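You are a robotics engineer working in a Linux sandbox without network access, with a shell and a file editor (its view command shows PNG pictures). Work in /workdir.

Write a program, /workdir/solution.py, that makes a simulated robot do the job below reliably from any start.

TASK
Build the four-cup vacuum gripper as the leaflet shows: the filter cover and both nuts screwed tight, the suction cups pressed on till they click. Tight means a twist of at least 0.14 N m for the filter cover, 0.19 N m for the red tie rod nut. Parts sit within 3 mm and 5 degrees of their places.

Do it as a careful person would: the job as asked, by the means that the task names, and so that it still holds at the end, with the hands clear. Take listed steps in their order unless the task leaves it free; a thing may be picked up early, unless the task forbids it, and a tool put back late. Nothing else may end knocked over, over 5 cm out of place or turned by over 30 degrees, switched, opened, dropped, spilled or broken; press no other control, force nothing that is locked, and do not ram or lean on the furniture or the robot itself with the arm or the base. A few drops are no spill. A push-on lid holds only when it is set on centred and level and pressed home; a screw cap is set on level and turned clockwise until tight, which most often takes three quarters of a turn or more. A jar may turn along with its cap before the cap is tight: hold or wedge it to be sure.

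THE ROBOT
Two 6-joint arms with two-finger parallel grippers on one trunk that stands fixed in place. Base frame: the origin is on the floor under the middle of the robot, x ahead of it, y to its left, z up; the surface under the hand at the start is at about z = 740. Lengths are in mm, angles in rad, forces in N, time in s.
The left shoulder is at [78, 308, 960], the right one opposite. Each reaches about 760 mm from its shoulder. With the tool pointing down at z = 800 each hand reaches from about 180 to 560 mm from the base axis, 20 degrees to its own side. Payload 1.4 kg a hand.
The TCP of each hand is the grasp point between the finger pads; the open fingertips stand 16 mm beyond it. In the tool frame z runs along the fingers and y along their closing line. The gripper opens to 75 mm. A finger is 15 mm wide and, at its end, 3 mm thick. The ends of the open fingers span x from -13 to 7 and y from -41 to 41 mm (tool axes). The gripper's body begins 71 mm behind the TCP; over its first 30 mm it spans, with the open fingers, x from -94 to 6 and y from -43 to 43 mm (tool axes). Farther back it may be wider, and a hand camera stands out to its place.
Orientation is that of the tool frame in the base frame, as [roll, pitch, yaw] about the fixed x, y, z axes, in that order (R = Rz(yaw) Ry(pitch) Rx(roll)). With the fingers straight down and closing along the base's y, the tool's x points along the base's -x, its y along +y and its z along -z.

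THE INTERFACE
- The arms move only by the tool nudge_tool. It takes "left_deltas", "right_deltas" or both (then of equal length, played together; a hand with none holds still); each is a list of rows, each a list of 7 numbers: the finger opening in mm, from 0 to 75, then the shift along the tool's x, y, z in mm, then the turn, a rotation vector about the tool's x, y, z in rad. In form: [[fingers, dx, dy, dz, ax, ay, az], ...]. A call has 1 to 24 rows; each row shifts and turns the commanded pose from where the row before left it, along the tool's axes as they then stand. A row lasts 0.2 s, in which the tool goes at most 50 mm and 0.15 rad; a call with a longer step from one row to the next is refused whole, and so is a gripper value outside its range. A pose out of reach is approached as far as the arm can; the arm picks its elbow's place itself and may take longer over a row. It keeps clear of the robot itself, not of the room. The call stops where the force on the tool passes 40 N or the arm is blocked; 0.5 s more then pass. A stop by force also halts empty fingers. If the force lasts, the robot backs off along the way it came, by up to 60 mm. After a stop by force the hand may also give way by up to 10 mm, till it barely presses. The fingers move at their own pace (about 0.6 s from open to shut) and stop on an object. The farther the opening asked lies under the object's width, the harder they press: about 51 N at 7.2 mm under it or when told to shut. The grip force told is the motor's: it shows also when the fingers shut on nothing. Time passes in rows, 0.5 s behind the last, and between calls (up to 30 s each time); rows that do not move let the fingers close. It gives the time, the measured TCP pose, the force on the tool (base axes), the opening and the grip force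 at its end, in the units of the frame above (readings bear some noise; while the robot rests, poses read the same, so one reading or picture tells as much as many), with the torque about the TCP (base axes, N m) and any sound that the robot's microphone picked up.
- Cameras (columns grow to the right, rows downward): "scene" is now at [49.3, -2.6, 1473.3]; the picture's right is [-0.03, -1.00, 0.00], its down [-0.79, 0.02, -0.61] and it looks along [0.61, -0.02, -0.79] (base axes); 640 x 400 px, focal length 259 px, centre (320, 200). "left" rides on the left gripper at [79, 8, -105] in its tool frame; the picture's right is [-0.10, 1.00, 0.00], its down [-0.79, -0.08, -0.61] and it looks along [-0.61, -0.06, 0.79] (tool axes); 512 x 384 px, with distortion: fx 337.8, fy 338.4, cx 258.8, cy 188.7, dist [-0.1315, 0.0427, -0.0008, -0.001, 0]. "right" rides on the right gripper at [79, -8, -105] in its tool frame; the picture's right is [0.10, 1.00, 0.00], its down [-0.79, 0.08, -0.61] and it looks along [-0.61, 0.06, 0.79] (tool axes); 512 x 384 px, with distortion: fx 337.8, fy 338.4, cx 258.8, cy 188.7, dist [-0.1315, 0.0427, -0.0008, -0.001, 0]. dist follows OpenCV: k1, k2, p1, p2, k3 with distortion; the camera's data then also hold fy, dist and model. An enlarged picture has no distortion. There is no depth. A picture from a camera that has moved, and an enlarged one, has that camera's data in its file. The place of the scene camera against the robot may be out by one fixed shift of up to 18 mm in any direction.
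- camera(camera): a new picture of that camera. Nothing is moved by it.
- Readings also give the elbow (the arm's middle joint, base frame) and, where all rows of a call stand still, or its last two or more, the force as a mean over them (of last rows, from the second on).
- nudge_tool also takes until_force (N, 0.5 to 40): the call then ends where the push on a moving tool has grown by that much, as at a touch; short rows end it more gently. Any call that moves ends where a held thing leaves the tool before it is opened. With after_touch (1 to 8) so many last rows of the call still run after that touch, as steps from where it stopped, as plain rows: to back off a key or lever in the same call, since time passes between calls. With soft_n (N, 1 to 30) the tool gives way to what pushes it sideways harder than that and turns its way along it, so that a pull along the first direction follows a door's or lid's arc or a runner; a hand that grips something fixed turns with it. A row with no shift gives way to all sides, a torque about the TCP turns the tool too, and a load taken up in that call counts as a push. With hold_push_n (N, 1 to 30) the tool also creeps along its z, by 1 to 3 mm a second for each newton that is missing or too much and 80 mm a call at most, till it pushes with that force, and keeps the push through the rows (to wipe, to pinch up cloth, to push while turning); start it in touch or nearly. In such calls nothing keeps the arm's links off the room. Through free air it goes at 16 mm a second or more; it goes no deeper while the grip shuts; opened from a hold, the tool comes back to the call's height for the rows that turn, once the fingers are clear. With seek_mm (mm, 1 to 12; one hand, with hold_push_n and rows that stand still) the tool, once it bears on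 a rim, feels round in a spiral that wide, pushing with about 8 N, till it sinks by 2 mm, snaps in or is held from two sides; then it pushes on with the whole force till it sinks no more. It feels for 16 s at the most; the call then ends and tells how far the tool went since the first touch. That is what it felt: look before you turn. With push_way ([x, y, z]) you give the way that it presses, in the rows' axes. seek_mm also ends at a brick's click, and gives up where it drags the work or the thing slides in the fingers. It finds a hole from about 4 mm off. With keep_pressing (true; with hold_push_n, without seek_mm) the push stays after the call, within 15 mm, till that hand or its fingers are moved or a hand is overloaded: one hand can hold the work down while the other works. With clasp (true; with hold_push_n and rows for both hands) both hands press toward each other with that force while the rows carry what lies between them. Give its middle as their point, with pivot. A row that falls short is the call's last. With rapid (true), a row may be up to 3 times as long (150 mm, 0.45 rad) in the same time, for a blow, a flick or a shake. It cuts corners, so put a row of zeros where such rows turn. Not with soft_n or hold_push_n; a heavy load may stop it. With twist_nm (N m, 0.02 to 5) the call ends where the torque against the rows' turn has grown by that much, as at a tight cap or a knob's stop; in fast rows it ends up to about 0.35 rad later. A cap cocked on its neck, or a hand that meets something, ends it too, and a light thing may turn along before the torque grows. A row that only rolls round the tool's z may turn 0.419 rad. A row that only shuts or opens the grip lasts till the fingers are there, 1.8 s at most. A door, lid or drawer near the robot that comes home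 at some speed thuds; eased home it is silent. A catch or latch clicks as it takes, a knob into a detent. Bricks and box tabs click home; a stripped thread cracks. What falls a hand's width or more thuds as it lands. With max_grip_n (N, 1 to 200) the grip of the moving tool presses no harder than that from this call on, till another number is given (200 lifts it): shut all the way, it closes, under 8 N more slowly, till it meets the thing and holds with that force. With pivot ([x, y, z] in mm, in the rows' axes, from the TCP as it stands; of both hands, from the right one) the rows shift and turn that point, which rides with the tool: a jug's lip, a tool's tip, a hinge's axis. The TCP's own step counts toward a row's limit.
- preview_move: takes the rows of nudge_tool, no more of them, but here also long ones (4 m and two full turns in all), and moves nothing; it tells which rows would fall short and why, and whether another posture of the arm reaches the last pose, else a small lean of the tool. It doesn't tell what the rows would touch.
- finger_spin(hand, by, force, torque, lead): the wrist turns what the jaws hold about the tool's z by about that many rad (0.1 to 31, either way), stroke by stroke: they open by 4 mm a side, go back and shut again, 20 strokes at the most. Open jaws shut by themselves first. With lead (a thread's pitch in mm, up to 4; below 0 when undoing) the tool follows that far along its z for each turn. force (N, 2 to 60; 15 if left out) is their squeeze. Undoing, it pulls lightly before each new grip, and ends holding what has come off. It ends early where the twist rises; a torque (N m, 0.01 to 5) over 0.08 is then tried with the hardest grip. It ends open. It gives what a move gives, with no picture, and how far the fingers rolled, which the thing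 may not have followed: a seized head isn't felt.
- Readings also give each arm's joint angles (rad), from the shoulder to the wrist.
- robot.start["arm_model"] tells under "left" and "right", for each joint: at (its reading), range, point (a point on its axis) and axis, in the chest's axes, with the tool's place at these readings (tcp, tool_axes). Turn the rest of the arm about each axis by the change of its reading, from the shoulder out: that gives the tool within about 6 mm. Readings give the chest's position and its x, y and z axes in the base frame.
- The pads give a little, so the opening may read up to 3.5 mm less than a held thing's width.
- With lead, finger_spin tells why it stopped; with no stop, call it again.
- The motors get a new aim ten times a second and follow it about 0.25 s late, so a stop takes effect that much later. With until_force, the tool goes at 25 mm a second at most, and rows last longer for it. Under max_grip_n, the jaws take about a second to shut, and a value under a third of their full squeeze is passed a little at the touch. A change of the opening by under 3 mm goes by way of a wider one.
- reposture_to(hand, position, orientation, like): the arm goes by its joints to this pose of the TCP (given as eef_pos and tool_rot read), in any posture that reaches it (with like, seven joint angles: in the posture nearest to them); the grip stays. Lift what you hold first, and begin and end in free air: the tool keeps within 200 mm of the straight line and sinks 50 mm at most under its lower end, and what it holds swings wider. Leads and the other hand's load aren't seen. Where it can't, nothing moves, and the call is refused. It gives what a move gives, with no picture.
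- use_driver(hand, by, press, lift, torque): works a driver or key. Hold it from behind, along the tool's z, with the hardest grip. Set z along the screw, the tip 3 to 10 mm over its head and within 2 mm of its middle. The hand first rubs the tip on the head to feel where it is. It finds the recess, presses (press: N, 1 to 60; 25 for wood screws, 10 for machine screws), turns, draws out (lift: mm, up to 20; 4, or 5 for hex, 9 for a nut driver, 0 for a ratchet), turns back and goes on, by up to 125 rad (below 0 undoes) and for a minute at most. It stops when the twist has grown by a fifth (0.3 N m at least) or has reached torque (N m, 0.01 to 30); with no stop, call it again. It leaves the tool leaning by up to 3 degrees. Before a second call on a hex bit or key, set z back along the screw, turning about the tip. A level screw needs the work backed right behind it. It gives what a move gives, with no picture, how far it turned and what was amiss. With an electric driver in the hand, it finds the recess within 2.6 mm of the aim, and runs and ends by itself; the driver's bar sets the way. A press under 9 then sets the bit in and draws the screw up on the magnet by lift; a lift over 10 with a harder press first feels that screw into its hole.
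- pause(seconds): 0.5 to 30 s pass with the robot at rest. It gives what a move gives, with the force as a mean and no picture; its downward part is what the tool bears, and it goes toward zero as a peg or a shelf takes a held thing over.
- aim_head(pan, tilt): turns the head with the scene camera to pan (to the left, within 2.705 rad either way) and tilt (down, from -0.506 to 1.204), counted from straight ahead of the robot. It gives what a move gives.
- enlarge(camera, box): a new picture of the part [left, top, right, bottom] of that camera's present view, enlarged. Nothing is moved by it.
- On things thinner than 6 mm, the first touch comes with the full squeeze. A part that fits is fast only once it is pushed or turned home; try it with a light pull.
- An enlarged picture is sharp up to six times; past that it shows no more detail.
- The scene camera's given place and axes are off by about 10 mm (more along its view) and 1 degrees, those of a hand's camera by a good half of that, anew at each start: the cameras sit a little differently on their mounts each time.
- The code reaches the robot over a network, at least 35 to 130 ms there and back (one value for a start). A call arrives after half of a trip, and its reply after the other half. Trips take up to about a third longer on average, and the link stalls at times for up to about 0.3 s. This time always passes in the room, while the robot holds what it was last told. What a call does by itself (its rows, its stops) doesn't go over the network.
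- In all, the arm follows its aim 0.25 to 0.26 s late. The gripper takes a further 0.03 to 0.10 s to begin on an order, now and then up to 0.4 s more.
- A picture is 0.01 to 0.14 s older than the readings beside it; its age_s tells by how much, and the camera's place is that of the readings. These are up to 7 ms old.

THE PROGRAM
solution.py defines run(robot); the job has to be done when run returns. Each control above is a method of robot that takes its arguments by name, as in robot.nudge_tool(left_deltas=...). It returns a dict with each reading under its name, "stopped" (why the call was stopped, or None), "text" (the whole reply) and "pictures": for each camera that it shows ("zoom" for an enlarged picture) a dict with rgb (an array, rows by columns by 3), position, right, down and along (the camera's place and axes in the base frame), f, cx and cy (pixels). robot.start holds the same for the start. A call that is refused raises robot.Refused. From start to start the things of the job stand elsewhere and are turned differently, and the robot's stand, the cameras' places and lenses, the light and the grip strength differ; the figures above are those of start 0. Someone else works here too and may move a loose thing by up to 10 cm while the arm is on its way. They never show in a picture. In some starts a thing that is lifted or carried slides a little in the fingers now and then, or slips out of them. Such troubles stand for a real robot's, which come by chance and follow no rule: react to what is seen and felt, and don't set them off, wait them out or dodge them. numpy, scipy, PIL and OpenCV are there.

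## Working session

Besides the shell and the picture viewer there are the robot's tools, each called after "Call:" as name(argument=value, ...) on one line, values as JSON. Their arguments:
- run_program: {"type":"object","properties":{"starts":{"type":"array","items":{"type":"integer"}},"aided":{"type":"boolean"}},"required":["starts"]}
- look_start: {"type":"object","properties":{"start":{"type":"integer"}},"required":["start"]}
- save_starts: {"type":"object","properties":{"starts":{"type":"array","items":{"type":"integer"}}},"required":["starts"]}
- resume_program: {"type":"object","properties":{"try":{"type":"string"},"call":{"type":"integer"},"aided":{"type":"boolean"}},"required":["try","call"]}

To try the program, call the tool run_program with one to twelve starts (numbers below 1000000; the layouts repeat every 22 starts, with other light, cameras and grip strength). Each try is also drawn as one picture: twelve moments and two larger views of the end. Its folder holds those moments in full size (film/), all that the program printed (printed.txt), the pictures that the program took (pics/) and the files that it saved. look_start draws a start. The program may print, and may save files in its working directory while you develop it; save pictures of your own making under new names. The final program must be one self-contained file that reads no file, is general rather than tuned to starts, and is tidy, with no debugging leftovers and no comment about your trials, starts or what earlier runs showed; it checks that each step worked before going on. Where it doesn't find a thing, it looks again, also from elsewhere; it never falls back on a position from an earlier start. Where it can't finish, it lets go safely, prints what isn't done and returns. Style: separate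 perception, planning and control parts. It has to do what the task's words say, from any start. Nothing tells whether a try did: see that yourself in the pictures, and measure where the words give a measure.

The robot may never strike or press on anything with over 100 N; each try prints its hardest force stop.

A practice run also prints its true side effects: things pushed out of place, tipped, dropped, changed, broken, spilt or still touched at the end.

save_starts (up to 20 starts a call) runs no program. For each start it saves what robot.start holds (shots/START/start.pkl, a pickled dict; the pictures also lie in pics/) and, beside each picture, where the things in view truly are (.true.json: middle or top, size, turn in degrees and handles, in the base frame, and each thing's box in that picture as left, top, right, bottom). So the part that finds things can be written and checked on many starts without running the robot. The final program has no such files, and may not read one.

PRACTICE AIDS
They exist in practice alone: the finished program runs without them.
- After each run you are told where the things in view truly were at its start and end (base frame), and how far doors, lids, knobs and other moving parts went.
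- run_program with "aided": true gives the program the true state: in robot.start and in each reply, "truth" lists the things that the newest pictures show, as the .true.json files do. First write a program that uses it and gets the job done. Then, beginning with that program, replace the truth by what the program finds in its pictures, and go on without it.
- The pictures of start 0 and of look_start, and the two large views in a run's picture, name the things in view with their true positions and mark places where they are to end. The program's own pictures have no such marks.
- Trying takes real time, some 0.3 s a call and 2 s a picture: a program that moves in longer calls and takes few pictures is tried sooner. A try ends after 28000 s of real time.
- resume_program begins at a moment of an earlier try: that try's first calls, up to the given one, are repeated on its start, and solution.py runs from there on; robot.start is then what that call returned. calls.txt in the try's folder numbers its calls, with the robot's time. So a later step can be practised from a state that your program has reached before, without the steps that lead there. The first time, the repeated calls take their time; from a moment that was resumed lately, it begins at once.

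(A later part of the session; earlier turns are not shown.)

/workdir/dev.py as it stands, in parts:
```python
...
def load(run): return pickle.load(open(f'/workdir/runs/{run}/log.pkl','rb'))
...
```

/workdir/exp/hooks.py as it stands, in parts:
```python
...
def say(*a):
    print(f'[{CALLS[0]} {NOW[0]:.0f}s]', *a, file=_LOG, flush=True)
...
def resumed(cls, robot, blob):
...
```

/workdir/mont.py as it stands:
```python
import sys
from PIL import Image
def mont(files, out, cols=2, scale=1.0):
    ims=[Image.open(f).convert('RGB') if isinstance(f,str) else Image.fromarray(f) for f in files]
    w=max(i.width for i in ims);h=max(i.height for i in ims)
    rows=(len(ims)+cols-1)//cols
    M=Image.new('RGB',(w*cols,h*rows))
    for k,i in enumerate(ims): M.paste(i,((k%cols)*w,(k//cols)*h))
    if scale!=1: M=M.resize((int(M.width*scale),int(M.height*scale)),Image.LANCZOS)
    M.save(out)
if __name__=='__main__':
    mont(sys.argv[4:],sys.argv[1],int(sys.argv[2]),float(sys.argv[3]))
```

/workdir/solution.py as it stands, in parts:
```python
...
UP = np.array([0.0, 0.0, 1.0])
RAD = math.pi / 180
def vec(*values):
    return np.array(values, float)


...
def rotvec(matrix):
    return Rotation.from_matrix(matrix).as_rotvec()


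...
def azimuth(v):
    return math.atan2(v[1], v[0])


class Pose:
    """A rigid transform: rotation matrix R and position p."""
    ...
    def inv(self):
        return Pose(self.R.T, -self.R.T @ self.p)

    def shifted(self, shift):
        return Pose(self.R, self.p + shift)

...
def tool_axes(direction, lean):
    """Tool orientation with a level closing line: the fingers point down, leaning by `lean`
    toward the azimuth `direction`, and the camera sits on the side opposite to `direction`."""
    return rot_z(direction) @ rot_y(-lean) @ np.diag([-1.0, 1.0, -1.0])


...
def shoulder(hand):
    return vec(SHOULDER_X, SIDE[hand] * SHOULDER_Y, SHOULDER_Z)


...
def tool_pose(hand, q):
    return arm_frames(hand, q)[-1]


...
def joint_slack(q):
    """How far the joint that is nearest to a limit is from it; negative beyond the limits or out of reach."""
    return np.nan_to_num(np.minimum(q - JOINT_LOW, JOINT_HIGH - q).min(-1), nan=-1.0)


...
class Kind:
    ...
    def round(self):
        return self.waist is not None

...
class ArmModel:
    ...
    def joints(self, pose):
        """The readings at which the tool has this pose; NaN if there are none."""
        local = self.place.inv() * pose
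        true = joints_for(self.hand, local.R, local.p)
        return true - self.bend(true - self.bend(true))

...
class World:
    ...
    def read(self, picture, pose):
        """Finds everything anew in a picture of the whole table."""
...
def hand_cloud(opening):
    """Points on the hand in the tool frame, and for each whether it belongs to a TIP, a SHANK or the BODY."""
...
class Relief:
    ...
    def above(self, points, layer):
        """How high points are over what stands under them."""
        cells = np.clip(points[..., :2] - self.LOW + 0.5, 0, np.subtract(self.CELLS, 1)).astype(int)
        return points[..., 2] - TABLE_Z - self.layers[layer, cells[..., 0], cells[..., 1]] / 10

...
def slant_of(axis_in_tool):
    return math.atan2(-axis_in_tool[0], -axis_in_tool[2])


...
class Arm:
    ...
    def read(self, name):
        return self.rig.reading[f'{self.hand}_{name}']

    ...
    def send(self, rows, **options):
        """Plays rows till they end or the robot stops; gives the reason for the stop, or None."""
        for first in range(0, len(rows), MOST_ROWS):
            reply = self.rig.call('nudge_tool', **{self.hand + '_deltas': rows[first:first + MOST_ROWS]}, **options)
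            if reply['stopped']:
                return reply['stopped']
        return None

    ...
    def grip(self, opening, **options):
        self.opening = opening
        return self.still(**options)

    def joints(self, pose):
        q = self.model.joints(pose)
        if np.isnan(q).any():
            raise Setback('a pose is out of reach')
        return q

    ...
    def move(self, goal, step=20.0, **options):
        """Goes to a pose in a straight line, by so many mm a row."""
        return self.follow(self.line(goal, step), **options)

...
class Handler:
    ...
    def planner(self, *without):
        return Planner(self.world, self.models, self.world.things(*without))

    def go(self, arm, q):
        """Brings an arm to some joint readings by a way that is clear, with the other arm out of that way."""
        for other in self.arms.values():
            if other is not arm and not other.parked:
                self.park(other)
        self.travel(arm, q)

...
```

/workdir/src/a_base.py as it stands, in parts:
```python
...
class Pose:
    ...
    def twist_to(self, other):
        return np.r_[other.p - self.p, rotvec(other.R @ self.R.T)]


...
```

```bash
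cd /workdir; cut -c1-200 runs/014_start5/log.txt
```

```text
[69 119s] PLAN flange [446.71  -7.17 796.  ] r dir136 lean0 open41 > r dir135 lean0 open41 0.0 final
[72 129s] sight flange 0.59 0.76 [-0.14  0.56 -0.51] [0.1 0.  0. ]
[76 137s] at grip [-2.45 -1.24 -6.4 ] [-0.6  0.5 -0.1]
[77 139s] at grip [ 0.09 -1.15 -0.15] [ 0.   0.3 -0.1]
[78 140s] width 23.4 24
[80 141s] load 0.53 1051 [0.02 0.39 0.48] [-0.5 -0.3  0.3] at [-0.15  0.39 10.09] 23.4
[80 141s] put down 1.0 -27.331166701145435
[83 147s] lowered [-1.39 -0.41 -1.7 ] [-0.1  0.1 -0.1] F [-0.5, 0.1, -6.3]
[87 151s] sight flange 0.58 0.78 [ 0.37  0.56 -0.  ] [ 0.2 -0.   0.8]
[87 151s] CHECKPOINT before filter element [ 0.  0. 22.]
[87 151s] PLAN filter element [306.94  51.61 753.02] l dir0 lean0 open33.2 > l dir0 lean0 open33.2 0.0 final
[91 162s] sight filter element 0.7 0.44 [-0.99 -0.73  1.34] [-0.  -0.4 -0. ]
[95 169s] at grip [-1.41  1.26 -3.29] [0.2 0.2 0. ]
[96 171s] at grip [ 0.74 -0.42  1.22] [-0.1 -0.1 -0.1]
[97 173s] width 15.8 16.2
[99 174s] load 0.71 155 [ 1.08  0.09 -0.3 ] [ 0.1 -1.  -0. ] at [-0.87  0.09  7.88] 15.8
[101 177s] assembly 0.59 982 [-0.57  1.16 -0.58] [-0.2 -0.5  0. ]
[102 177s] load 0.8 154 [-0.2  -0.03  0.29] [ 0.1 -0.   0. ] at [-1.07  0.06  8.17] 15.8
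[102 177s] offer 18.0 [ -2.12   1.64 -20.76] [0.4 1.2 0. ]
[105 183s] settled [-0.32  0.22  0.49] [-0.  -0.   0.1]
[106 183s] assembly 0.56 936 [-0.52 -0.69  0.07] [-0.3 -0.3 -0. ]
[107 183s] load 0.84 154 [ 0.1   0.   -0.11] [-0.   0.1 -0. ] at [-0.97  0.07  8.06] 15.8
[107 183s] offer 3.5 [ -0.43  -0.38 -13.47] [-0.1  0.  -0. ]
[110 189s] settled [0.84 0.4  1.25] [-0.2 -0.1  0. ]
[111 189s] assembly 0.56 900 [ 0.16 -0.2   0.17] [-0.2 -0.3  0. ]
[112 189s] load 0.84 155 [ 0.03  0.01 -0.05] [-0. -0. -0.] at [-0.94  0.08  8.02] 15.8
[112 189s] offer 3.5 [1.08 0.16 1.31] [-0.2  0.  -0. ]
[115 194s] settled [ 0.11  0.35 -0.18] [ 0.1 -0.  -0. ]
[115 194s] rise 0
[116 196s] lowered [ -1.43   1.23 -12.57] [ 0.5  0.4 -0.1] F [1.8, -0.2, 7.9]
[117 197s] SHORT filter element 12.6
[120 200s] assembly 0.59 988 [-0.27  0.13  0.21] [-0.1 -0.5 -0.2]
[121 200s] VERIFY filter element 0.36 [-0.62 -0.09 22.57] [-0.01  0.01  1.  ]
[121 200s] CHECKPOINT before filter cover [ 0.  0. 28.]
[121 200s] PLAN filter cover [339.13 107.22 751.78] l dir-135 lean0 open48.2 > l dir30 lean0 open48.2 0.0 final
[123 205s] sight filter cover 0.48 0.81 [2.03 0.17 1.19] [-0.5  0.3 -0.1]
[127 212s] at grip [-0.8   0.65 -0.46] [-0.   0.   0.2]
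[128 214s] at grip [ 0.68 -0.75  0.65] [-0.   0.  -0.4]
[129 216s] width 31.3 31.2
[131 217s] load 0.65 343 [ 1.79  0.2  -2.54] [-0.2 -1.4 -0. ] at [0.61 0.2  6.31] 31.3
[134 226s] assembly 0.56 956 [0.99 0.59 0.2 ] [-0.  -0.4  0.4]
[135 226s] load 0.6 343 [ 0.13  0.02 -0.15] [-0.   0.1  0. ] at [0.74 0.21 6.16] 31.3
[135 226s] offer 18.0 [  1.99   3.08 -21.16] [-0.8  1.6 -0. ]
[138 232s] settled [ 0.53 -0.11  0.94] [ 0.2 -0.5  0.2]
[139 232s] assembly 0.54 831 [-0.48 -0.73 -0.47] [ 0.  -0.5 -0.3]
[140 232s] load 0.61 343 [-0.   -0.01 -0.01] [-0.  0. -0.] at [0.73 0.21 6.15] 31.3
[140 232s] offer 3.5 [ -0.05  -0.94 -14.24] [ 0.3 -0.7  0. ]
[143 238s] settled [-0.64  0.02 -0.05] [0.1 0.3 0. ]
[144 238s] assembly 0.5 758 [ 0.32  0.36 -0.44] [ 0.1 -0.6  0.1]
[145 238s] load 0.62 343 [-0.   -0.01 -0.01] [-0.1  0.  -0. ] at [0.73 0.2  6.13] 31.3
[145 238s] offer 3.5 [-0.36  0.31 -0.02] [0.2 0.3 0. ]
[148 243s] settled [ 0.62 -0.06  0.18] [-0.2 -0.4  0. ]
[148 243s] rise 0
[149 245s] lowered [ 0.51  0.23 -8.81] [ 0.1 -0.   0.2] F [0.6, 0.5, 7.4]
[150 246s] SHORT filter cover 8.8
[150 246s] span 75
[152 249s] turn 30 z 35.84 [0.2  0.17 1.24] [ 0.2  0.1 -0.4] T [-0.13, 0.07, 0.02] F [-0.2, 1.4, 3.6] 31.7
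[153 252s] turn 60 z 35.68 [-0.33 -0.22  0.16] [-0.  -0.1 -0.2] T [0.02, 0.0, 0.03] F [-0.8, 0.2, 3.3] 31.7
[159 262s] turn 90 z 35.94 [-0.57 -0.64  0.55] [ 0.3  0.1 -0.7] T [0.09, -0.01, 0.04] F [0.2, -0.1, 2.0] 31.7
[160 264s] turn 120 z 36.18 [-0.34 -0.2  -0.23] [ 0.  -0.1  0.1] T [-0.1, 0.08, 0.07] F [-0.5, -0.4, 1.7] 31.7
[166 274s] turn 150 z 35.94 [0.12 0.07 0.45] [ 0.3  0.2 -0.7] T [0.07, 0.0, 0.03] F [0.0, 0.7, 1.6] 31.7
[167 276s] turn 180 z 35.79 [ 0.06 -0.2   0.16] [-0.1 -0.   0.1] T [-0.06, 0.03, 0.02] F [-0.9, 0.3, 1.6] 31.7
[173 286s] turn 210 z 35.84 [ 0.11 -0.33  0.84] [ 0.2  0.1 -0.4] T [-0.03, 0.03, -0.02] F [-0.3, 0.2, 1.3] 31.7
[174 289s] turn 240 z 36.11 [ 0.06 -0.09 -0.26] [-0.4  0.1  0. ] T [-0.06, 0.01, 0.02] F [2.9, -1.7, 2.0] 31.7
[180 298s] turn 270 z 38.41 [0.13 0.08 0.58] [ 0.2 -0.5 -0.8] T [-0.01, -0.06, 0.03] F [0.4, -0.7, 4.3] 31.7
[181 301s] turn 300 z 37.99 [ 0.39 -0.5   0.41] [ 0.3  0.2 -0.1] T [0.0, 0.01, 0.0] F [-0.1, 0.2, 2.0] 31.7
[187 311s] turn 330 z 38.05 [-0.15 -0.03  0.83] [ 0.1  0.3 -1. ] T [-0.03, 0.07, 0.03] F [-1.4, 0.5, 1.6] 31.3
[188 313s] turn 360 z 38.08 [-0.34 -0.21 -0.02] [ 0.  -0.1  0.4] T [0.01, -0.05, 0.04] F [-1.0, 1.1, 2.3] 31.3
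[194 323s] turn 390 z 38.73 [-0.08  0.07  0.56] [ 0.2 -0.2 -0.3] T [-0.03, 0.01, 0.01] F [-1.3, 0.8, 0.5] 31.7
[195 325s] turn 420 z 38.58 [-0.21 -0.42  0.15] [ 0.1 -0.  -0.2] T [-0.03, 0.03, 0.0] F [-1.0, 0.6, 1.5] 31.3
[201 335s] turn 450 z 39.24 [ 0.34 -0.53  0.25] [ 0.2 -0.1 -0.7] T [-0.06, -0.01, -0.01] F [-1.2, 1.0, 0.9] 31.3
[202 337s] turn 480 z 38.99 [ 0.06 -0.6   0.26] [-0.2 -0.3  0.2] T [-0.04, 0.01, 0.05] F [-0.1, 0.2, 1.4] 31.3
[210 347s] assembly 0.5 1019 [0.7  0.15 0.08] [ 0.1 -0.2  0.2]
[211 347s] VERIFY filter cover 0.41 [-0.29  0.25 30.91] [-0.02 -0.    1.  ]
[211 347s] CHECKPOINT before spacer [-80.   0.  12.]
[211 347s] PLAN spacer [281.46 -22.4  761.99] r dir0 lean0 open38.6 > r dir-60 lean0 open38.6 0.2 final
[214 355s] sight spacer 0.73 0.52 [-0.68  0.99  0.96] [-0.1  0.4  0.1]
[217 360s] at grip [-0.44 -0.48 -1.85] [-0.1  0.   0.1]
[218 362s] at grip [0.21 0.74 0.19] [0.2 0.1 0.1]
[219 364s] width 21.2 21.6
[221 366s] load 0.6 264 [ 0.64 -0.12  0.1 ] [-0.2 -1.  -0. ] at [-0.15 -0.12  8.54] 21.2
[223 369s] assembly 0.6 273 [-0.03 -0.01 -1.25] [ 0.7  0.8 -0.9]
[224 369s] load 0.71 264 [ 0.04 -0.01 -0.05] [-0.2 -0.  -0. ] at [-0.11 -0.12  8.5 ] 21.2
[224 369s] offer 18.0 [  1.42  -2.85 -24.76] [0.6 1.7 0. ]
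[227 375s] settled [-0.07  0.39  0.66] [-0.3 -0.4  0.2]
[228 375s] assembly 0.64 280 [ 0.26  0.17 -1.19] [ 0.6  1.1 -0.5]
[229 375s] load 0.63 264 [ 0.03 -0.   -0.05] [-0.  0. -0.] at [-0.08 -0.13  8.45] 21.2
[229 375s] offer 3.5 [  0.24   0.9  -13.73] [-0.4 -0.   0. ]
[232 381s] settled [-0.28  0.13 -0.21] [ 0.1 -0.2 -0.1]
[233 381s] assembly 0.61 376 [-0.2   0.37 -1.25] [0.7 0.6 0. ]
[234 381s] load 0.6 264 [-0.03  0.01  0.06] [-0.  0.  0.] at [-0.11 -0.12  8.51] 21.2
[234 381s] offer 3.5 [-1.93  0.34 -0.3 ] [ 0.1 -0.7 -0. ]
[236 385s] settled [-0.13 -0.16  0.14] [ 0.1 -0.1  0.3]
[236 385s] rise 4.5
[238 391s] lowered [-0.67 -1.45 -3.31] [-0.6  0.1  0.1] F [0.1, 0.2, 0.4]
[239 392s] SHORT spacer 3.3
[242 396s] assembly 0.59 418 [ 0.13 -0.68 -1.46] [0.5 0.8 0.5]
[243 396s] VERIFY spacer 0.73 [-79.19  -0.09  13.73] [ 0.01 -0.01  1.  ]
[243 396s] CHECKPOINT before spacer [80.  0. 12.]
[243 396s] PLAN spacer [582.63  78.94 762.01] l dir0 lean30 open38.6 > l dir0 lean30 open38.6 1.3 final
[246 405s] sight spacer 0.58 0.37 [-0.68  0.34 -0.26] [ 0.4  0.2 -0.2]
[250 412s] at grip [-2.02  0.96 -5.93] [0.3 0.7 0.2]
[251 414s] at grip [0.11 0.07 1.93] [-0.2 -0.1  0.1]
[252 415s] width 21.2 21.6
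[254 417s] load 0.69 361 [-0.97 -0.06 -0.37] [ 0.  0. -0.] at [-3.14 -0.06  6.97] 21.2
[256 420s] assembly 0.68 140 [-1.37  0.39 -0.36] [0.1 0.3 0.5]
[257 420s] load 0.77 360 [-0.06  0.03  0.06] [-0.1 -0.   0. ] at [-3.2  -0.02  7.03] 21.2
[257 420s] offer 18.0 [ -3.18   0.77 -23.59] [ 0.2 -0.  -0. ]
[259 424s] settled [-0.19 -0.13  0.11] [-0.1  0.1  0. ]
[260 424s] assembly 0.6 281 [ 1.51  0.44 -0.03] [-0.  -0.4 -0.1]
[261 424s] load 0.77 360 [ 0.01  0.01 -0.01] [-0. -0.  0.] at [-3.19 -0.01  7.03] 21.2
[261 424s] offer 3.5 [ -0.47   0.63 -14.3 ] [-0.3 -0.5 -0. ]
[264 430s] settled [0.52 0.2  0.54] [-0.  -0.1 -0. ]
[265 430s] assembly 0.58 417 [-0.5   0.07  0.54] [ 0.1  0.1 -0. ]
[266 430s] load 0.78 360 [ 0.02 -0.01 -0.02] [ 0.  0. -0.] at [-3.17 -0.02  7.01] 21.2
[266 430s] offer 3.5 [ 1.46 -0.04  1.32] [0.1 0.4 0. ]
[269 435s] settled [-0.73 -0.65 -0.19] [-0.1  0.1  0.1]
[269 435s] rise 4.507386859688154
[271 442s] lowered [ 0.05  0.43 -0.77] [-0.1 -0.   0.2] F [-0.2, 0.3, 0.0]
[272 443s] SHORT spacer 0.8
[275 446s] assembly 0.52 449 [ 0.1  -0.67  0.4 ] [-0.1 -0.  -0.1]
[276 446s] VERIFY spacer 0.64 [79.8   0.25 10.82] [0.01 0.01 1.  ]
[276 446s] CHECKPOINT before carrier bar [ 0.  0. 56.]
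[276 446s] PLAN carrier bar [453.46 382.77 765.95] l dir-5 lean6 open49 > l dir-90 lean6 open49 0.2 final
[278 449s] sight carrier bar 0.83 0.75 [ 0.57  0.42 -1.52] [0.4 0.3 0.1]
[282 456s] at grip [-1.92 -0.63 -2.52] [-0.4  0.3 -0. ]
[283 458s] at grip [0.32 0.29 0.91] [0. 0. 0.]
[284 460s] width 31.7 32
[286 461s] load 0.8 338 [0.39 0.03 0.62] [-0.7 -0.2  0. ] at [-0.63  0.03 12.4 ] 31.7
[288 466s] assembly 0.9 85 [ 0.31 -0.86 -1.76] [-0.2  0.4 -0.4]
[288 466s] load 0.81 336 [-0.21 -0.01  0.28] [ 0.2 -0.2 -0.1] at [-0.84  0.01 12.67] 31.7
[288 466s] offer 18.0 [  1.26  -2.85 -13.39] [-0.4  1.5 -0.7]
[291 472s] settled [ 0.54 -0.98  3.58] [-0.2 -0.2 -0.1]
[292 472s] assembly 0.87 91 [ 0.08  0.28 -1.26] [-0.1  0.1  0.1]
[292 472s] load 0.8 336 [0.02 0.   0.  ] [0. 0. 0.] at [-0.82  0.02 12.68] 31.7
[292 472s] offer 3.5 [ -0.1   -1.05 -10.41] [-0.1 -0.5  0. ]
[295 477s] settled [ 0.32  0.14 -0.83] [-0.1 -0.1  0.3]
[296 477s] assembly 0.88 108 [ 0.02 -0.16 -1.16] [0.2 0.3 0.4]
[296 477s] load 0.79 337 [ 0.04  0.   -0.07] [-0.1  0.1  0. ] at [-0.78  0.02 12.61] 31.7
[296 477s] offer 3.5 [ 0.76 -0.78 -0.79] [0.2 0.2 0.7]
[299 483s] settled [-1.24  0.98 -1.95] [ 0.1 -0.1 -0. ]
[299 483s] rise 0
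[300 487s] lowered [ -1.64   0.82 -52.44] [ 1.4  2.3 -0. ] F [-3.1, 1.2, 21.8]
[301 487s] REFUSED nudge_tool the robot refused nudge_tool: row 1 steps farther than a row can; nothing moved
[301 487s] FAILED ^^^^^^^^^^^^^^^^^^^^^^^^^^^^^^^^^^^^^^^^^^^^^^^^^^^^^^^^^^^^^^^^^^^^^^^^^^^
  File "solution.py", line 1763, in send
    reply = self.rig.call('nudge_tool', **{self.hand + '_deltas': rows[first:first + MOST_ROWS]}, **options)
  File "solution.py", line 2080, in _logged
    r = _call(self, name, **k)
  File "solution.py", line 1700, in call
    raise Setback(f'the robot refused {name}: {refusal}')
<run_path>.Setback: the robot refused nudge_tool: row 1 steps farther than a row can; nothing moved
```

```bash
cd /workdir && grep -v "\] nudge . [0-9]*  p.*[0-9] $" runs/014_start5/moves.txt | grep "\['" | cut -c1-250 | head; cat > rs.sh <<'EOF'
#!/bin/bash
# rs.sh state.pkl exp.py : builds a solution that resumes from a state
cd /workdir; cat src/*.py exp/hooks.py > solution.py
python3 -c "
import sys,zlib,base64;print('BLOB=',repr(base64.b64encode(zlib.compress(open('$1','rb').read())).decode()))" >> solution.py
shift; cat "$@" >> solution.py
EOF
chmod +x rs.sh; cat > exp/e8.py <<'EOF'

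def run(robot):
    job=resumed(Handler,robot,BLOB); w=job.world; a=job.arms['right']; D=[]
    for pose in (Pose(tool_axes(1.0,0.0),(390,0,900)),Pose(tool_axes(0.3,0.5),(560,-200,860))):
        job.go(a,a.joints(pose)); q0=a.q; cmd=q0.copy(); rec=[]
        def step(to,extra=0):
            nonlocal cmd
            s=tool_pose(a.hand,cmd).inv()*tool_pose(a.hand,to); cmd=to
            a.send([[float(v) for v in (a.opening,*s.p,*rotvec(s.R))]]+[[a.opening]+[0.]*6]*extra); rec.append((cmd-q0,a.q-q0,np.delete(a.read('joint angles'),2),a.read('wrist_force')))
        for d,n in ((.004,7),(-.004,12),(.004,10)):
            for k in range(n): step(cmd+d)
        step(cmd,5); step(cmd,5)
        rng=np.random.default_rng(1)
        for k in range(14): step(q0+rng.uniform(-.04,.04,6))
        step(cmd,5)
        D.append(rec); pickle.dump(D,open('fr.pkl','wb'))
    P=job.planner(); a.grip(30.)
    best=None
    for x in range(560,720,10):
      for y in range(-560,-100,10):
        d=azimuth(vec(x,y,0)-shoulder('right')); ok=True
        for lean in (58,72):
            pose=Pose(tool_axes(d,lean*RAD),(x,y,800)); q=a.model.joints(pose); pts=pose(hand_cloud(30)[0]); 
            ok&=joint_slack(q)>.1 and (P.relief.above(pts*(1,1,0)+740*UP,3)>-.5).all()
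        if ok and best is None: best=(x,y,d)
    say(best); x,y,d=best
    for lean in (58,72):
        pose=Pose(tool_axes(d,lean*RAD),(x,y,740)); low=pose(hand_cloud(30)[0])[:,2].min()-740; pose=pose.shifted(-low*UP)
        job.go(a,a.joints(pose.shifted(20*UP))); last=pose.shifted(20*UP); off=None
        for k in range(14):
            s=tool_pose(a.hand,a.joints(last)).inv()*tool_pose(a.hand,a.joints(last.shifted(-5*UP))); last=last.shifted(-5*UP)
            a.send([[float(v) for v in (a.opening,*s.p,*rotvec(s.R))]]+[[a.opening]+[0.]*6]*2)
            say(lean,'cmd',round(last.p[2]-pose.p[2],1),'cloud low',round(a.pose(hand_cloud(30)[0])[:,2].min()-740,1),'tcp',a.pose.p,'lean',round(slant_of(a.pose.R.T@UP)/RAD,1),a.read('mean force'))
            if a.read('mean force')[2]>5: break
        a.move(a.pose.shifted(70*UP))
EOF
./rs.sh runs/014_start5/state_0087.pkl exp/e8.py
```

```text
(no output)
```

Call:
resume_program(try="014_start5", call=87)

```text
start 5: the program crashed; ended at 238 s after 95 calls; force stops 0; side effects: none; picture: runs/015_start5/film.png
truly, at the start (base frame, mm): gripper flange middle [432.0, -20.0, 796.0], turned -89.0 degrees; filter element middle [293.0, 40.0, 753.0], turned -61.0 degrees; spacer tube middle [568.0, 65.0, 762.0], turned -19.0 degrees; spacer tube middle [267.0, -33.0, 762.0], turned 58.0 degrees; carrier bar middle [442.0, 370.0, 766.0], turned -5.0 degrees; keeper bar middle [351.0, 262.0, 752.0], turned -176.0 degrees; coil spring middle [499.0, -557.0, 750.0], turned 86.0 degrees; cup plunger middle [440.0, -349.0, 778.0], turned -173.0 degrees; coil spring middle [656.0, -362.0, 750.0], turned -56.0 degrees; cup plunger middle [361.0, -456.0, 778.0], turned 18.0 degrees; coil spring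 middle [530.0, -410.0, 758.0], turned -141.0 degrees; cup plunger middle [591.0, -122.0, 770.0], turned 58.0 degrees; coil spring middle [224.0, -428.0, 750.0], turned 102.0 degrees; cup plunger middle [632.0, -495.0, 770.0], turned 18.0 degrees; filter cover middle [326.0, 96.0, 752.0], turned 53.0 degrees; red tie rod nut middle [275.0, -291.0, 763.0], turned 76.0 degrees
truly, at the end (base frame, mm): gripper flange middle [395.0, 39.0, 796.0], turned -90.0 degrees; filter element middle [293.0, 40.0, 753.0], turned -61.0 degrees; spacer tube middle [568.0, 65.0, 762.0], turned -19.0 degrees; spacer tube middle [267.0, -33.0, 762.0], turned 58.0 degrees; carrier bar middle [442.0, 370.0, 766.0], turned -5.0 degrees; keeper bar middle [351.0, 262.0, 752.0], turned -176.0 degrees; cup plunger middle [440.0, -349.0, 778.0], turned -173.0 degrees; coil spring middle [656.0, -362.0, 750.0], turned -56.0 degrees; coil spring middle [530.0, -410.0, 758.0], turned -141.0 degrees; cup plunger middle [591.0, -122.0, 770.0], turned 58.0 degrees; cup plunger middle [632.0, -495.0, 770.0], turned 18.0 degrees; filter cover middle [326.0, 96.0, 752.0], turned 53.0 degrees; red tie rod nut middle [275.0, -291.0, 763.0], turned 76.0 degrees; red tie rod nut middle [395.0, -181.0, 755.0], turned 77.0 degrees; suction cup middle [450.0, -183.0, 752.0], turned -9.0 degrees; suction cup middle [309.0, -426.0, 760.0], turned 77.0 degrees
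Traceback (most recent call last):
  File "solution.py", line 2156, in run
    say(best); x,y,d=best
               ^^^^^
TypeError: cannot unpack non-iterable NoneType object
```

```bash
cd /workdir && ./py - <<'EOF'
from dev import *
D=pickle.load(open('runs/015_start5/fr.pkl','rb'))
for rec_ in D:
    print('----')
    prev=np.zeros(6)
    for c,q,j,F in rec_:
        print((c*1000).round().astype(int),' lag',((c-q)*1000).round(1),' dir',np.sign(c-prev).astype(int),F); prev=c
EOF
```

```text
----
[4 4 4 4 4 4]  lag [ -0.4   9.2 -14.9   9.    1.7  -0.3]  dir [1 1 1 1 1 1] [-2.2, -2.2, -0.6]
[8 8 8 8 8 8]  lag [  3.9  11.9 -12.3   8.9   4.    4.1]  dir [1 1 1 1 1 1] [0.6, 0.3, -0.6]
[12 12 12 12 12 12]  lag [ 3.5 10.9 -6.9  4.   4.7 -2.2]  dir [1 1 1 1 1 1] [-2.3, -3.0, -1.3]
[16 16 16 16 16 16]  lag [  4.1  15.  -13.3   9.5   2.6   2.5]  dir [1 1 1 1 1 1] [2.4, 2.5, -0.5]
[20 20 20 20 20 20]  lag [  3.4  17.5 -13.4  11.8   2.8   1.8]  dir [1 1 1 1 1 1] [3.2, 2.8, 0.8]
[24 24 24 24 24 24]  lag [ 3.8 14.7 -9.5  6.5  5.2  4.2]  dir [1 1 1 1 1 1] [-0.4, 0.3, -0.5]
[28 28 28 28 28 28]  lag [  2.2  16.7 -16.   12.5   1.6   4.6]  dir [1 1 1 1 1 1] [0.2, 0.8, 0.9]
[24 24 24 24 24 24]  lag [ 1.8 10.6 -7.1  1.6  2.8 -3.8]  dir [-1 -1 -1 -1 -1 -1] [0.0, -0.1, 0.6]
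[20 20 20 20 20 20]  lag [-0.6  6.9 -4.9  0.4 -1.5 -4.2]  dir [-1 -1 -1 -1 -1 -1] [-1.2, -2.0, -0.3]
[16 16 16 16 16 16]  lag [-0.4  4.1 -3.3  1.4 -2.9 -5. ]  dir [-1 -1 -1 -1 -1 -1] [1.7, 0.6, 0.1]
[12 12 12 12 12 12]  lag [ 0.8  6.4 -7.5  6.2 -0.2 -5.9]  dir [-1 -1 -1 -1 -1 -1] [0.7, 0.7, 0.1]
[8 8 8 8 8 8]  lag [ 1.1  6.2 -5.6  6.2 -2.  -7.7]  dir [-1 -1 -1 -1 -1 -1] [0.2, 1.3, -0.5]
[4 4 4 4 4 4]  lag [ 0.   8.9 -7.9  7.9 -4.5 -1.9]  dir [-1 -1 -1 -1 -1 -1] [1.3, 0.1, -0.6]
[0 0 0 0 0 0]  lag [ 1.   5.8  1.2 -1.1 -3.  -5.1]  dir [-1 -1 -1 -1 -1 -1] [2.0, 2.6, 0.6]
[-4 -4 -4 -4 -4 -4]  lag [ 0.1  5.1 -7.6  5.1 -4.8 -7.2]  dir [-1 -1 -1 -1 -1 -1] [0.8, 0.4, 0.5]
[-8 -8 -8 -8 -8 -8]  lag [ -3.    7.2  -5.    2.3  -6.6 -10.5]  dir [-1 -1 -1 -1 -1 -1] [-1.0, -2.5, 0.0]
[-12 -12 -12 -12 -12 -12]  lag [ 1.8  4.8 -5.3 -0.1  2.8 -2.9]  dir [-1 -1 -1 -1 -1 -1] [-1.7, -1.0, -0.2]
[-16 -16 -16 -16 -16 -16]  lag [ 2.2  5.8 -5.5  5.   1.5 -5. ]  dir [-1 -1 -1 -1 -1 -1] [3.3, 1.3, -0.2]
[-20 -20 -20 -20 -20 -20]  lag [-1.4  5.9 -6.6  1.5 -3.6 -8.8]  dir [-1 -1 -1 -1 -1 -1] [-2.1, -1.7, -1.3]
[-16 -16 -16 -16 -16 -16]  lag [  2.8   9.  -14.3   8.8   0.3  -2.3]  dir [1 1 1 1 1 1] [-2.4, -2.7, -1.0]
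[-12 -12 -12 -12 -12 -12]  lag [  2.8  13.9 -14.7  11.    0.7  -0.2]  dir [1 1 1 1 1 1] [0.7, 1.0, 0.6]
[-8 -8 -8 -8 -8 -8]  lag [ 5.7 11.4 -5.3  5.8  5.   3. ]  dir [1 1 1 1 1 1] [0.5, -0.1, 1.0]
[-4 -4 -4 -4 -4 -4]  lag [ 2.2  6.2  0.  -1.6  3.6  2. ]  dir [1 1 1 1 1 1] [-0.5, -1.1, -0.5]
[0 0 0 0 0 0]  lag [  1.8  10.7 -13.2  10.9   3.3   2.7]  dir [1 1 1 1 1 1] [0.7, 0.2, 0.8]
[4 4 4 4 4 4]  lag [  1.7  14.2 -15.1  11.3   2.3  -0.3]  dir [1 1 1 1 1 1] [-1.7, -2.2, 0.0]
[8 8 8 8 8 8]  lag [ 4.8 11.5 -8.2  7.7  2.4  0.9]  dir [1 1 1 1 1 1] [2.9, 2.8, -0.2]
[12 12 12 12 12 12]  lag [ 2.9  9.4 -4.1  1.7  4.6  1.2]  dir [1 1 1 1 1 1] [2.2, 0.9, 0.2]
[16 16 16 16 16 16]  lag [  5.1  15.3 -21.6  16.    4.3   1.5]  dir [1 1 1 1 1 1] [0.0, 0.8, 0.5]
[20 20 20 20 20 20]  lag [  3.7  17.7 -14.7  12.9   2.6   0. ]  dir [1 1 1 1 1 1] [0.5, 0.3, -0.2]
[20 20 20 20 20 20]  lag [  3.9  16.4 -13.1  10.4   3.3   0.3]  dir [0 0 0 0 0 0] [0.3, -0.1, -0.1]
[20 20 20 20 20 20]  lag [  3.8  16.8 -13.8  10.6   3.3   0.2]  dir [0 0 0 0 0 0] [-0.2, -0.8, -0.5]
[  1  36 -28  36 -15  -6]  lag [ -1.8  14.9 -11.7   8.   -5.4  -5.5]  dir [-1  1 -1  1 -1 -1] [-2.2, -2.4, -0.4]
[ 26  -7   4 -38  20   3]  lag [ 3.1 -3.6  3.  -6.8 -0.1 -3.6]  dir [ 1 -1  1 -1  1  1] [-1.9, -1.8, -1.1]
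[-14  23 -16  -4 -29  -8]  lag [-0.8 14.4 -5.   3.4 -0.  -5. ]  dir [-1  1 -1  1 -1 -1] [-0.9, -1.8, -0.5]
[-24 -19  20 -18  -1  38]  lag [-0.8  2.6 -5.3  4.2  1.8 -3.8]  dir [-1 -1  1 -1  1  1] [3.7, 2.8, 0.9]
[ 37  18   3 -18 -27  38]  lag [  1.1  23.9 -17.9  12.1  -2.3  -4.3]  dir [ 1  1 -1 -1 -1 -1] [1.8, 1.0, 0.9]
[  1 -31  10  22   9  33]  lag [  0.7   8.6 -17.1  17.7   1.1  -2.2]  dir [-1 -1  1  1  1 -1] [1.0, 0.9, -0.1]
[-37   2  -3 -35  11  28]  lag [  1.   15.  -11.2   3.7   0.3   0.3]  dir [-1  1 -1 -1  1 -1] [-2.0, -0.7, 0.0]
[  7 -19  27   1   1  20]  lag [  5.4   5.  -10.5   6.7   3.2   2.3]  dir [ 1 -1  1  1 -1 -1] [-1.2, -0.8, 0.1]
[-28  26  15  23 -25  24]  lag [ 1.  12.5 -6.6  8.  -0.1  2.9]  dir [-1  1 -1  1 -1  1] [2.0, 1.8, 0.7]
[-25 -33  28  29  30  -2]  lag [ 3.9  1.8 -6.8  8.1  5.2 -4.4]  dir [ 1 -1  1  1  1 -1] [1.7, 1.0, 0.0]
[-18 -39  12  18  27 -17]  lag [ 6.4  3.9 -3.5  2.5  3.9 -6.1]  dir [ 1 -1 -1 -1 -1 -1] [2.4, 1.9, 0.8]
[-23  11  24  37 -28  -1]  lag [ 0.4  9.1 -6.9  6.5 -2.4  0.4]  dir [-1  1  1  1 -1  1] [-1.9, -1.8, -0.8]
[ 32  -6   7 -38  14  34]  lag [  3.1   3.9 -12.4   6.2   5.1   5.5]  dir [ 1 -1 -1 -1  1  1] [-2.1, -2.9, -0.6]
[ 26  31  13 -20  21 -23]  lag [-0.3 11.3 -3.1  4.3  7.4 -0.4]  dir [-1  1  1  1  1 -1] [1.9, 1.0, 0.3]
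[ 26  31  13 -20  21 -23]  lag [ 1.4 11.9 -4.6  5.4  6.4 -0.7]  dir [0 0 0 0 0 0] [-0.4, 0.0, 0.7]
----
[4 4 4 4 4 4]  lag [ 1.2 -0.4 -4.9  7.1  3.6  1.6]  dir [1 1 1 1 1 1] [0.3, 0.0, 0.7]
[8 8 8 8 8 8]  lag [ 1.1  0.9 -3.8  4.7  6.9  3. ]  dir [1 1 1 1 1 1] [-0.6, -0.5, 0.7]
[12 12 12 12 12 12]  lag [ 3.4  1.7 -7.3  8.1 11.5  4.8]  dir [1 1 1 1 1 1] [0.6, -0.8, -0.3]
[16 16 16 16 16 16]  lag [-1.2  1.3 -6.4  5.6  5.  -2.1]  dir [1 1 1 1 1 1] [-0.5, -1.1, 0.7]
[20 20 20 20 20 20]  lag [  2.2   1.5 -11.1  12.    9.    1.3]  dir [1 1 1 1 1 1] [-2.5, 0.5, 0.1]
[24 24 24 24 24 24]  lag [ -2.    3.5 -11.8  15.7   4.1   3.8]  dir [1 1 1 1 1 1] [-0.9, -0.8, 0.6]
[28 28 28 28 28 28]  lag [ 1.7  1.7 -9.4 13.6 10.3 -1.4]  dir [1 1 1 1 1 1] [0.2, -0.6, 0.9]
[24 24 24 24 24 24]  lag [-2.  -3.7 -4.4  3.9  6.6 -5.3]  dir [-1 -1 -1 -1 -1 -1] [0.7, 0.5, -0.6]
[20 20 20 20 20 20]  lag [-1.4 -7.3 -3.4  3.6  3.7 -2.2]  dir [-1 -1 -1 -1 -1 -1] [1.9, 1.2, -0.9]
[16 16 16 16 16 16]  lag [-3.7 -8.3 -9.8  9.7  2.8 -7.1]  dir [-1 -1 -1 -1 -1 -1] [-0.7, -0.3, 0.0]
[12 12 12 12 12 12]  lag [-6.  -7.  -8.6 11.6  6.  -2.9]  dir [-1 -1 -1 -1 -1 -1] [-0.5, -0.3, 0.2]
[8 8 8 8 8 8]  lag [-3.8 -9.2 -5.8  2.6  5.5 -5.3]  dir [-1 -1 -1 -1 -1 -1] [1.3, 0.1, 0.0]
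[4 4 4 4 4 4]  lag [ -4.6 -12.1  -2.5   0.3   1.4  -8.9]  dir [-1 -1 -1 -1 -1 -1] [-1.5, 0.7, -0.1]
[0 0 0 0 0 0]  lag [ -0.9 -10.4  -8.5   9.8   6.8  -2.5]  dir [-1 -1 -1 -1 -1 -1] [1.5, 0.6, -0.3]
[-4 -4 -4 -4 -4 -4]  lag [ -1.1 -11.1  -8.2   7.    5.   -5.7]  dir [-1 -1 -1 -1 -1 -1] [-1.1, -0.1, -0.8]
[-8 -8 -8 -8 -8 -8]  lag [ -1.  -10.4  -7.5   6.3   5.   -4.1]  dir [-1 -1 -1 -1 -1 -1] [1.6, 0.5, -0.3]
[-12 -12 -12 -12 -12 -12]  lag [ -2.5 -10.6  -7.3   4.2   2.7  -8.6]  dir [-1 -1 -1 -1 -1 -1] [0.6, 0.1, -0.1]
[-16 -16 -16 -16 -16 -16]  lag [ -2.5  -8.7 -10.8  10.5   4.5  -3.4]  dir [-1 -1 -1 -1 -1 -1] [1.9, 0.7, 0.2]
[-20 -20 -20 -20 -20 -20]  lag [ -1.2  -9.6 -10.6   8.7   4.6  -7.4]  dir [-1 -1 -1 -1 -1 -1] [-1.6, -0.1, -1.0]
[-16 -16 -16 -16 -16 -16]  lag [-0.9 -5.7 -7.3 11.9  5.4 -4.6]  dir [1 1 1 1 1 1] [2.4, 0.5, -0.7]
[-12 -12 -12 -12 -12 -12]  lag [  2.9  -2.6 -10.2   9.4   9.5  -1.8]  dir [1 1 1 1 1 1] [-2.6, -0.3, -0.9]
[-8 -8 -8 -8 -8 -8]  lag [  3.1   2.  -14.8  18.6  11.5   0.2]  dir [1 1 1 1 1 1] [0.5, -0.7, 0.2]
[-4 -4 -4 -4 -4 -4]  lag [  0.4   5.2 -11.1  13.4   9.5   2.9]  dir [1 1 1 1 1 1] [0.0, 1.0, -0.2]
[0 0 0 0 0 0]  lag [  1.7   5.4 -12.3  13.    7.7  -0.8]  dir [1 1 1 1 1 1] [0.7, 0.6, 0.4]
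[4 4 4 4 4 4]  lag [-0.2  0.6 -7.6  8.7  5.4  1.3]  dir [1 1 1 1 1 1] [0.9, 0.1, -0.7]
[8 8 8 8 8 8]  lag [-0.4  0.2 -5.5  9.8  7.9 -4.5]  dir [1 1 1 1 1 1] [-1.2, -0.2, 0.2]
[12 12 12 12 12 12]  lag [ 0.9 -1.  -5.   8.7  9.3  0.9]  dir [1 1 1 1 1 1] [0.2, -0.1, 1.3]
[16 16 16 16 16 16]  lag [ 1.3 -1.5 -5.7  6.6  6.5  2.8]  dir [1 1 1 1 1 1] [-1.3, 0.0, 0.2]
[20 20 20 20 20 20]  lag [  4.2   3.1 -16.8  15.    9.9  -2.2]  dir [1 1 1 1 1 1] [-2.6, -0.5, 0.1]
[20 20 20 20 20 20]  lag [  1.7   3.5 -16.2  13.7  11.2  -3.5]  dir [0 0 0 0 0 0] [0.1, -0.2, 0.6]
[20 20 20 20 20 20]  lag [  1.7   3.5 -16.2  13.7  11.2  -3.5]  dir [0 0 0 0 0 0] [-1.0, 0.9, -0.2]
[  1  36 -28  36 -15  -6]  lag [ -3.9  -0.8 -10.7  10.6   5.3  -7.6]  dir [-1  1 -1  1 -1 -1] [-3.5, -0.5, 0.1]
[ 26  -7   4 -38  20   3]  lag [  3.4 -12.3  -4.6   0.1  11.5  -0.5]  dir [ 1 -1  1 -1  1  1] [-0.2, -0.2, -0.3]
[-14  23 -16  -4 -29  -8]  lag [ -3.3   6.5 -17.2  15.4   6.3  -1.7]  dir [-1  1 -1  1 -1 -1] [-0.9, -0.8, 0.6]
[-24 -19  20 -18  -1  38]  lag [ -6.1 -12.1  -7.1   4.5   5.2   1.6]  dir [-1 -1  1 -1  1  1] [-1.8, -0.9, 0.1]
[ 37  18   3 -18 -27  38]  lag [  0.2   4.4 -15.9  13.3   4.2  -0.2]  dir [ 1  1 -1 -1 -1 -1] [-2.0, -0.9, -1.4]
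[  1 -31  10  22   9  33]  lag [  1.2 -11.8  -6.    3.1  13.2  -3. ]  dir [-1 -1  1  1  1 -1] [-1.1, -0.5, -0.7]
[-37   2  -3 -35  11  28]  lag [  0.4   5.4 -15.2  10.6  11.2  -4.6]  dir [-1  1 -1 -1  1 -1] [-2.1, 0.2, -0.2]
[  7 -19  27   1   1  20]  lag [ 1.8 -8.6 -8.4  3.8  3.7 -5.1]  dir [ 1 -1  1  1 -1 -1] [-3.2, -0.1, 0.0]
[-28  26  15  23 -25  24]  lag [-1.5  1.2 -7.9  8.7  5.3 -1.8]  dir [-1  1 -1  1 -1  1] [-2.6, 0.1, -0.3]
[-25 -33  28  29  30  -2]  lag [-1.7 -8.6 -6.6  5.5  9.3 -1.1]  dir [ 1 -1  1  1  1 -1] [2.2, 0.4, 0.1]
[-18 -39  12  18  27 -17]  lag [ 4.9 -9.7 -9.6  4.1  8.8 -4.2]  dir [ 1 -1 -1 -1 -1 -1] [0.2, 0.7, -0.1]
[-23  11  24  37 -28  -1]  lag [ -1.1   6.1 -12.5  17.2   1.9  -1.9]  dir [-1  1  1  1 -1  1] [0.6, -0.6, 0.4]
[ 32  -6   7 -38  14  34]  lag [  0.3  -9.3 -14.1   2.6   8.3   1.7]  dir [ 1 -1 -1 -1  1  1] [-3.1, -1.3, -0.1]
[ 26  31  13 -20  21 -23]  lag [ -2.4   7.6 -12.5  14.2  11.1  -2.6]  dir [-1  1  1  1  1 -1] [0.4, 0.5, 1.0]
[ 26  31  13 -20  21 -23]  lag [ -2.6   7.7 -12.2  13.8  11.   -2.8]  dir [0 0 0 0 0 0] [0.2, 1.1, 1.1]
```

```bash
cd /workdir && ./py - <<'EOF'
from dev import *
D=pickle.load(open('runs/015_start5/fr.pkl','rb'))
rec_=D[0]; q0=rec_[0][2]-rec_[0][1]
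for c,q,j,F in rec_[:31]:
    t=tool_pose('right',q0+q).twist_to(tool_pose('right',q0+c))
    print((c*1000).round().astype(int)[0],' lag(read joints)',((c-(j-q0))*1000).round().astype(int),'ik-read',((q-(j-q0))*1000).round(1),'cart',t[:3].round(1),(t[3:]*1000).round(0),F)
EOF
sed -n 2,8p runs/015_start5/moves.txt | cut -c1-200
```

```text
4  lag(read joints) [  0   9 -15   9   2   0] ik-read [0. 0. 0. 0. 0. 0.] cart [ 1.   0.3 -0.2] [-4.  1. -0.] [-2.2, -2.2, -0.6]
8  lag(read joints) [  4  14 -16  11   4   2] ik-read [-0.3  2.3 -3.6  2.1 -0.4 -2.4] cart [-0.7  0.9 -1.8] [-9.  3. -0.] [0.6, 0.3, -0.6]
12  lag(read joints) [ 3 11 -7  3  4 -3] ik-read [-0.9  0.3  0.1 -1.  -1.  -1.1] cart [-0.4  0.5 -2.7] [-9.  2.  6.] [-2.3, -3.0, -1.3]
16  lag(read joints) [  4  15 -17  12   1   1] ik-read [-0.6  0.2 -3.6  2.6 -1.9 -1.8] cart [-1.   1.1 -2.8] [-10.   6.   2.] [2.4, 2.5, -0.5]
20  lag(read joints) [  4  18 -16  12   4   2] ik-read [ 0.2  0.7 -2.4  0.2  0.9 -0.1] cart [-1.2  0.3 -3.6] [-13.   9.   2.] [3.2, 2.8, 0.8]
24  lag(read joints) [  5  15 -11   8   6   4] ik-read [ 0.8  0.5 -1.4  1.5  0.4 -0.5] cart [-0.8  0.5 -3.5] [-12.   4.  -0.] [-0.4, 0.3, -0.5]
28  lag(read joints) [  2  17 -14  10   3   3] ik-read [-0.6  0.5  2.1 -2.5  1.1 -1.9] cart [-0.7  0.5 -2.7] [-11.   8.  -2.] [0.2, 0.8, 0.9]
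24  lag(read joints) [ 1 11 -7  1  2 -3] ik-read [-1.2  0.6  0.2 -0.6 -1.1  0.5] cart [ 0.4  0.6 -2.6] [-6.  2.  6.] [0.0, -0.1, 0.6]
20  lag(read joints) [-1  7 -4 -2 -2 -5] ik-read [-0.8  0.3  1.1 -2.4 -0.9 -1.1] cart [ 0.6  0.4 -1.7] [-1.  3.  4.] [-1.2, -2.0, -0.3]
16  lag(read joints) [ 0  5 -6  3 -2 -6] ik-read [ 0.   1.1 -2.6  1.6  0.5 -1.3] cart [ 0.1  0.3 -0.9] [0. 3. 5.] [1.7, 0.6, 0.1]
12  lag(read joints) [ 0  6 -9  6 -1 -6] ik-read [-1.2 -0.2 -1.3 -0.2 -1.2 -0.4] cart [-0.1  0.1 -0.7] [-4.  4.  7.] [0.7, 0.7, 0.1]
8  lag(read joints) [ 1  7 -9  9 -1 -9] ik-read [-0.5  1.  -3.3  2.8  0.7 -1.6] cart [-0.6  0.  -1.1] [-4.  6.  9.] [0.2, 1.3, -0.5]
4  lag(read joints) [  0  10 -11   9  -4  -2] ik-read [-0.4  1.3 -3.   1.1  0.1 -0.3] cart [-0.8  0.1 -1.7] [-3.  9.  2.] [1.3, 0.1, -0.6]
0  lag(read joints) [ 2  6  0 -1 -2 -6] ik-read [ 0.6  0.4 -1.1  0.1  0.7 -1.2] cart [-0.7  0.3 -2.7] [-2.  6.  6.] [2.0, 2.6, 0.6]
-4  lag(read joints) [-1  6 -9  6 -5 -8] ik-read [-1.5  1.1 -1.2  0.9 -0.6 -1.1] cart [-0.1  0.7 -0.3] [1. 5. 8.] [0.8, 0.4, 0.5]
-8  lag(read joints) [ -3   7  -6   2  -7 -11] ik-read [-0.4 -0.  -0.8 -0.3 -0.8 -0.8] cart [ 0.7 -0.2 -1.8] [1. 7. 8.] [-1.0, -2.5, 0.0]
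-12  lag(read joints) [ 2  7 -8  3  1 -4] ik-read [-0.2  2.4 -2.6  3.1 -2.1 -1.4] cart [ 0.7  0.9 -0.8] [-2. -3.  4.] [-1.7, -1.0, -0.2]
-16  lag(read joints) [ 1  6 -7  6  3 -5] ik-read [-1.6  0.4 -1.4  1.   1.1 -0.3] cart [-0.4  0.3 -1.1] [-5.  2.  7.] [3.3, 1.3, -0.2]
-20  lag(read joints) [-3  6 -6  0 -3 -9] ik-read [-2.   0.3  0.7 -1.5  0.3 -0.5] cart [ 1.   0.4 -0.9] [2. 2. 8.] [-2.1, -1.7, -1.3]
-16  lag(read joints) [  3  10 -14   8  -1  -3] ik-read [-0.2  1.2  0.4 -0.8 -1.7 -0.9] cart [-0.1  1.4 -0.3] [-3.  2.  5.] [-2.4, -2.7, -1.0]
-12  lag(read joints) [  2  14 -14  10   0  -2] ik-read [-1.2  0.3  0.8 -1.  -1.  -2.1] cart [-0.6  0.9 -2.2] [-8.  7.  3.] [0.7, 1.0, 0.6]
-8  lag(read joints) [ 6 12 -8  7  5  2] ik-read [-0.1  0.8 -2.6  1.2 -0.4 -1.3] cart [-1.8  0.8 -3.3] [-12.   5.   2.] [0.5, -0.1, 1.0]
-4  lag(read joints) [ 1  6  1 -3  2  0] ik-read [-1.7 -0.   1.1 -1.4 -2.  -2.3] cart [-0.3  0.4 -2.6] [-6.  1.  0.] [-0.5, -1.1, -0.5]
0  lag(read joints) [  2  10 -12  10   5   3] ik-read [-0.2 -0.5  1.3 -0.9  1.4  0. ] cart [-0.3  0.2 -1.1] [-8.  4. -1.] [0.7, 0.2, 0.8]
4  lag(read joints) [  2  14 -15  10   3  -2] ik-read [-0.1  0.   0.2 -1.3  0.3 -2. ] cart [-0.1  0.3 -2.1] [-9.  6.  2.] [-1.7, -2.2, 0.0]
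8  lag(read joints) [ 4 13 -9  7  2  0] ik-read [-1.2  1.7 -0.7 -0.6 -0.8 -1.2] cart [-1.5  0.8 -2.6] [-9.  6.  4.] [2.9, 2.8, -0.2]
12  lag(read joints) [ 3 10 -5  3  4  1] ik-read [-0.3  0.8 -0.7  1.3 -0.9 -0.5] cart [-0.4  0.4 -2.8] [-8.  2.  2.] [2.2, 0.9, 0.2]
16  lag(read joints) [  5  14 -20  15   3   1] ik-read [-0.5 -1.1  1.7 -1.  -1.6 -0.7] cart [-0.7  1.5 -0.9] [-10.   4.   4.] [0.0, 0.8, 0.5]
20  lag(read joints) [  4  18 -15  12   4   0] ik-read [-0.1  0.5 -0.1 -0.8  1.1 -0.3] cart [-1.2  0.4 -3.4] [-13.   9.   4.] [0.5, 0.3, -0.2]
20  lag(read joints) [  4  18 -15  11   4   0] ik-read [-0.3  1.8 -1.7  0.6  0.4 -0.6] cart [-1.   0.6 -3.3] [-12.   7.   4.] [0.3, -0.1, -0.1]
20  lag(read joints) [  4  18 -15  11   4   0] ik-read [-0.2  1.4 -1.1  0.4  0.4 -0.4] cart [-0.9  0.6 -3.3] [-12.   7.   4.] [-0.2, -0.8, -0.5]
[89 154.8] nudge r 1  p [368.0, -2.9, 900.4] F [-2.2, -2.2, -0.6] T [0.02, 0.0, 0.0] w 41.4 0.0 
[90 155.6] nudge r 1  p [367.3, -4.2, 899.7] F [0.6, 0.3, -0.6] T [-0.01, 0.0, -0.01] w 41.4 0.0 
[91 156.4] nudge r 1  p [364.5, -4.5, 898.3] F [-2.3, -3.0, -1.3] T [0.03, 0.03, 0.01] w 41.4 0.1 
[92 157.2] nudge r 1  p [362.7, -5.8, 896.1] F [2.4, 2.5, -0.5] T [0.01, 0.03, 0.01] w 41.4 0.0 
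[93 158.1] nudge r 1  p [360.5, -5.8, 894.7] F [3.2, 2.8, 0.8] T [0.0, 0.04, 0.01] w 41.4 0.1 
[94 158.8] nudge r 1  p [357.7, -6.8, 892.4] F [-0.4, 0.3, -0.5] T [0.0, 0.02, 0.02] w 41.4 0.0 
[95 159.7] nudge r 1  p [355.2, -7.6, 889.4] F [0.2, 0.8, 0.9] T [0.0, -0.03, -0.01] w 41.4 0.1 
```

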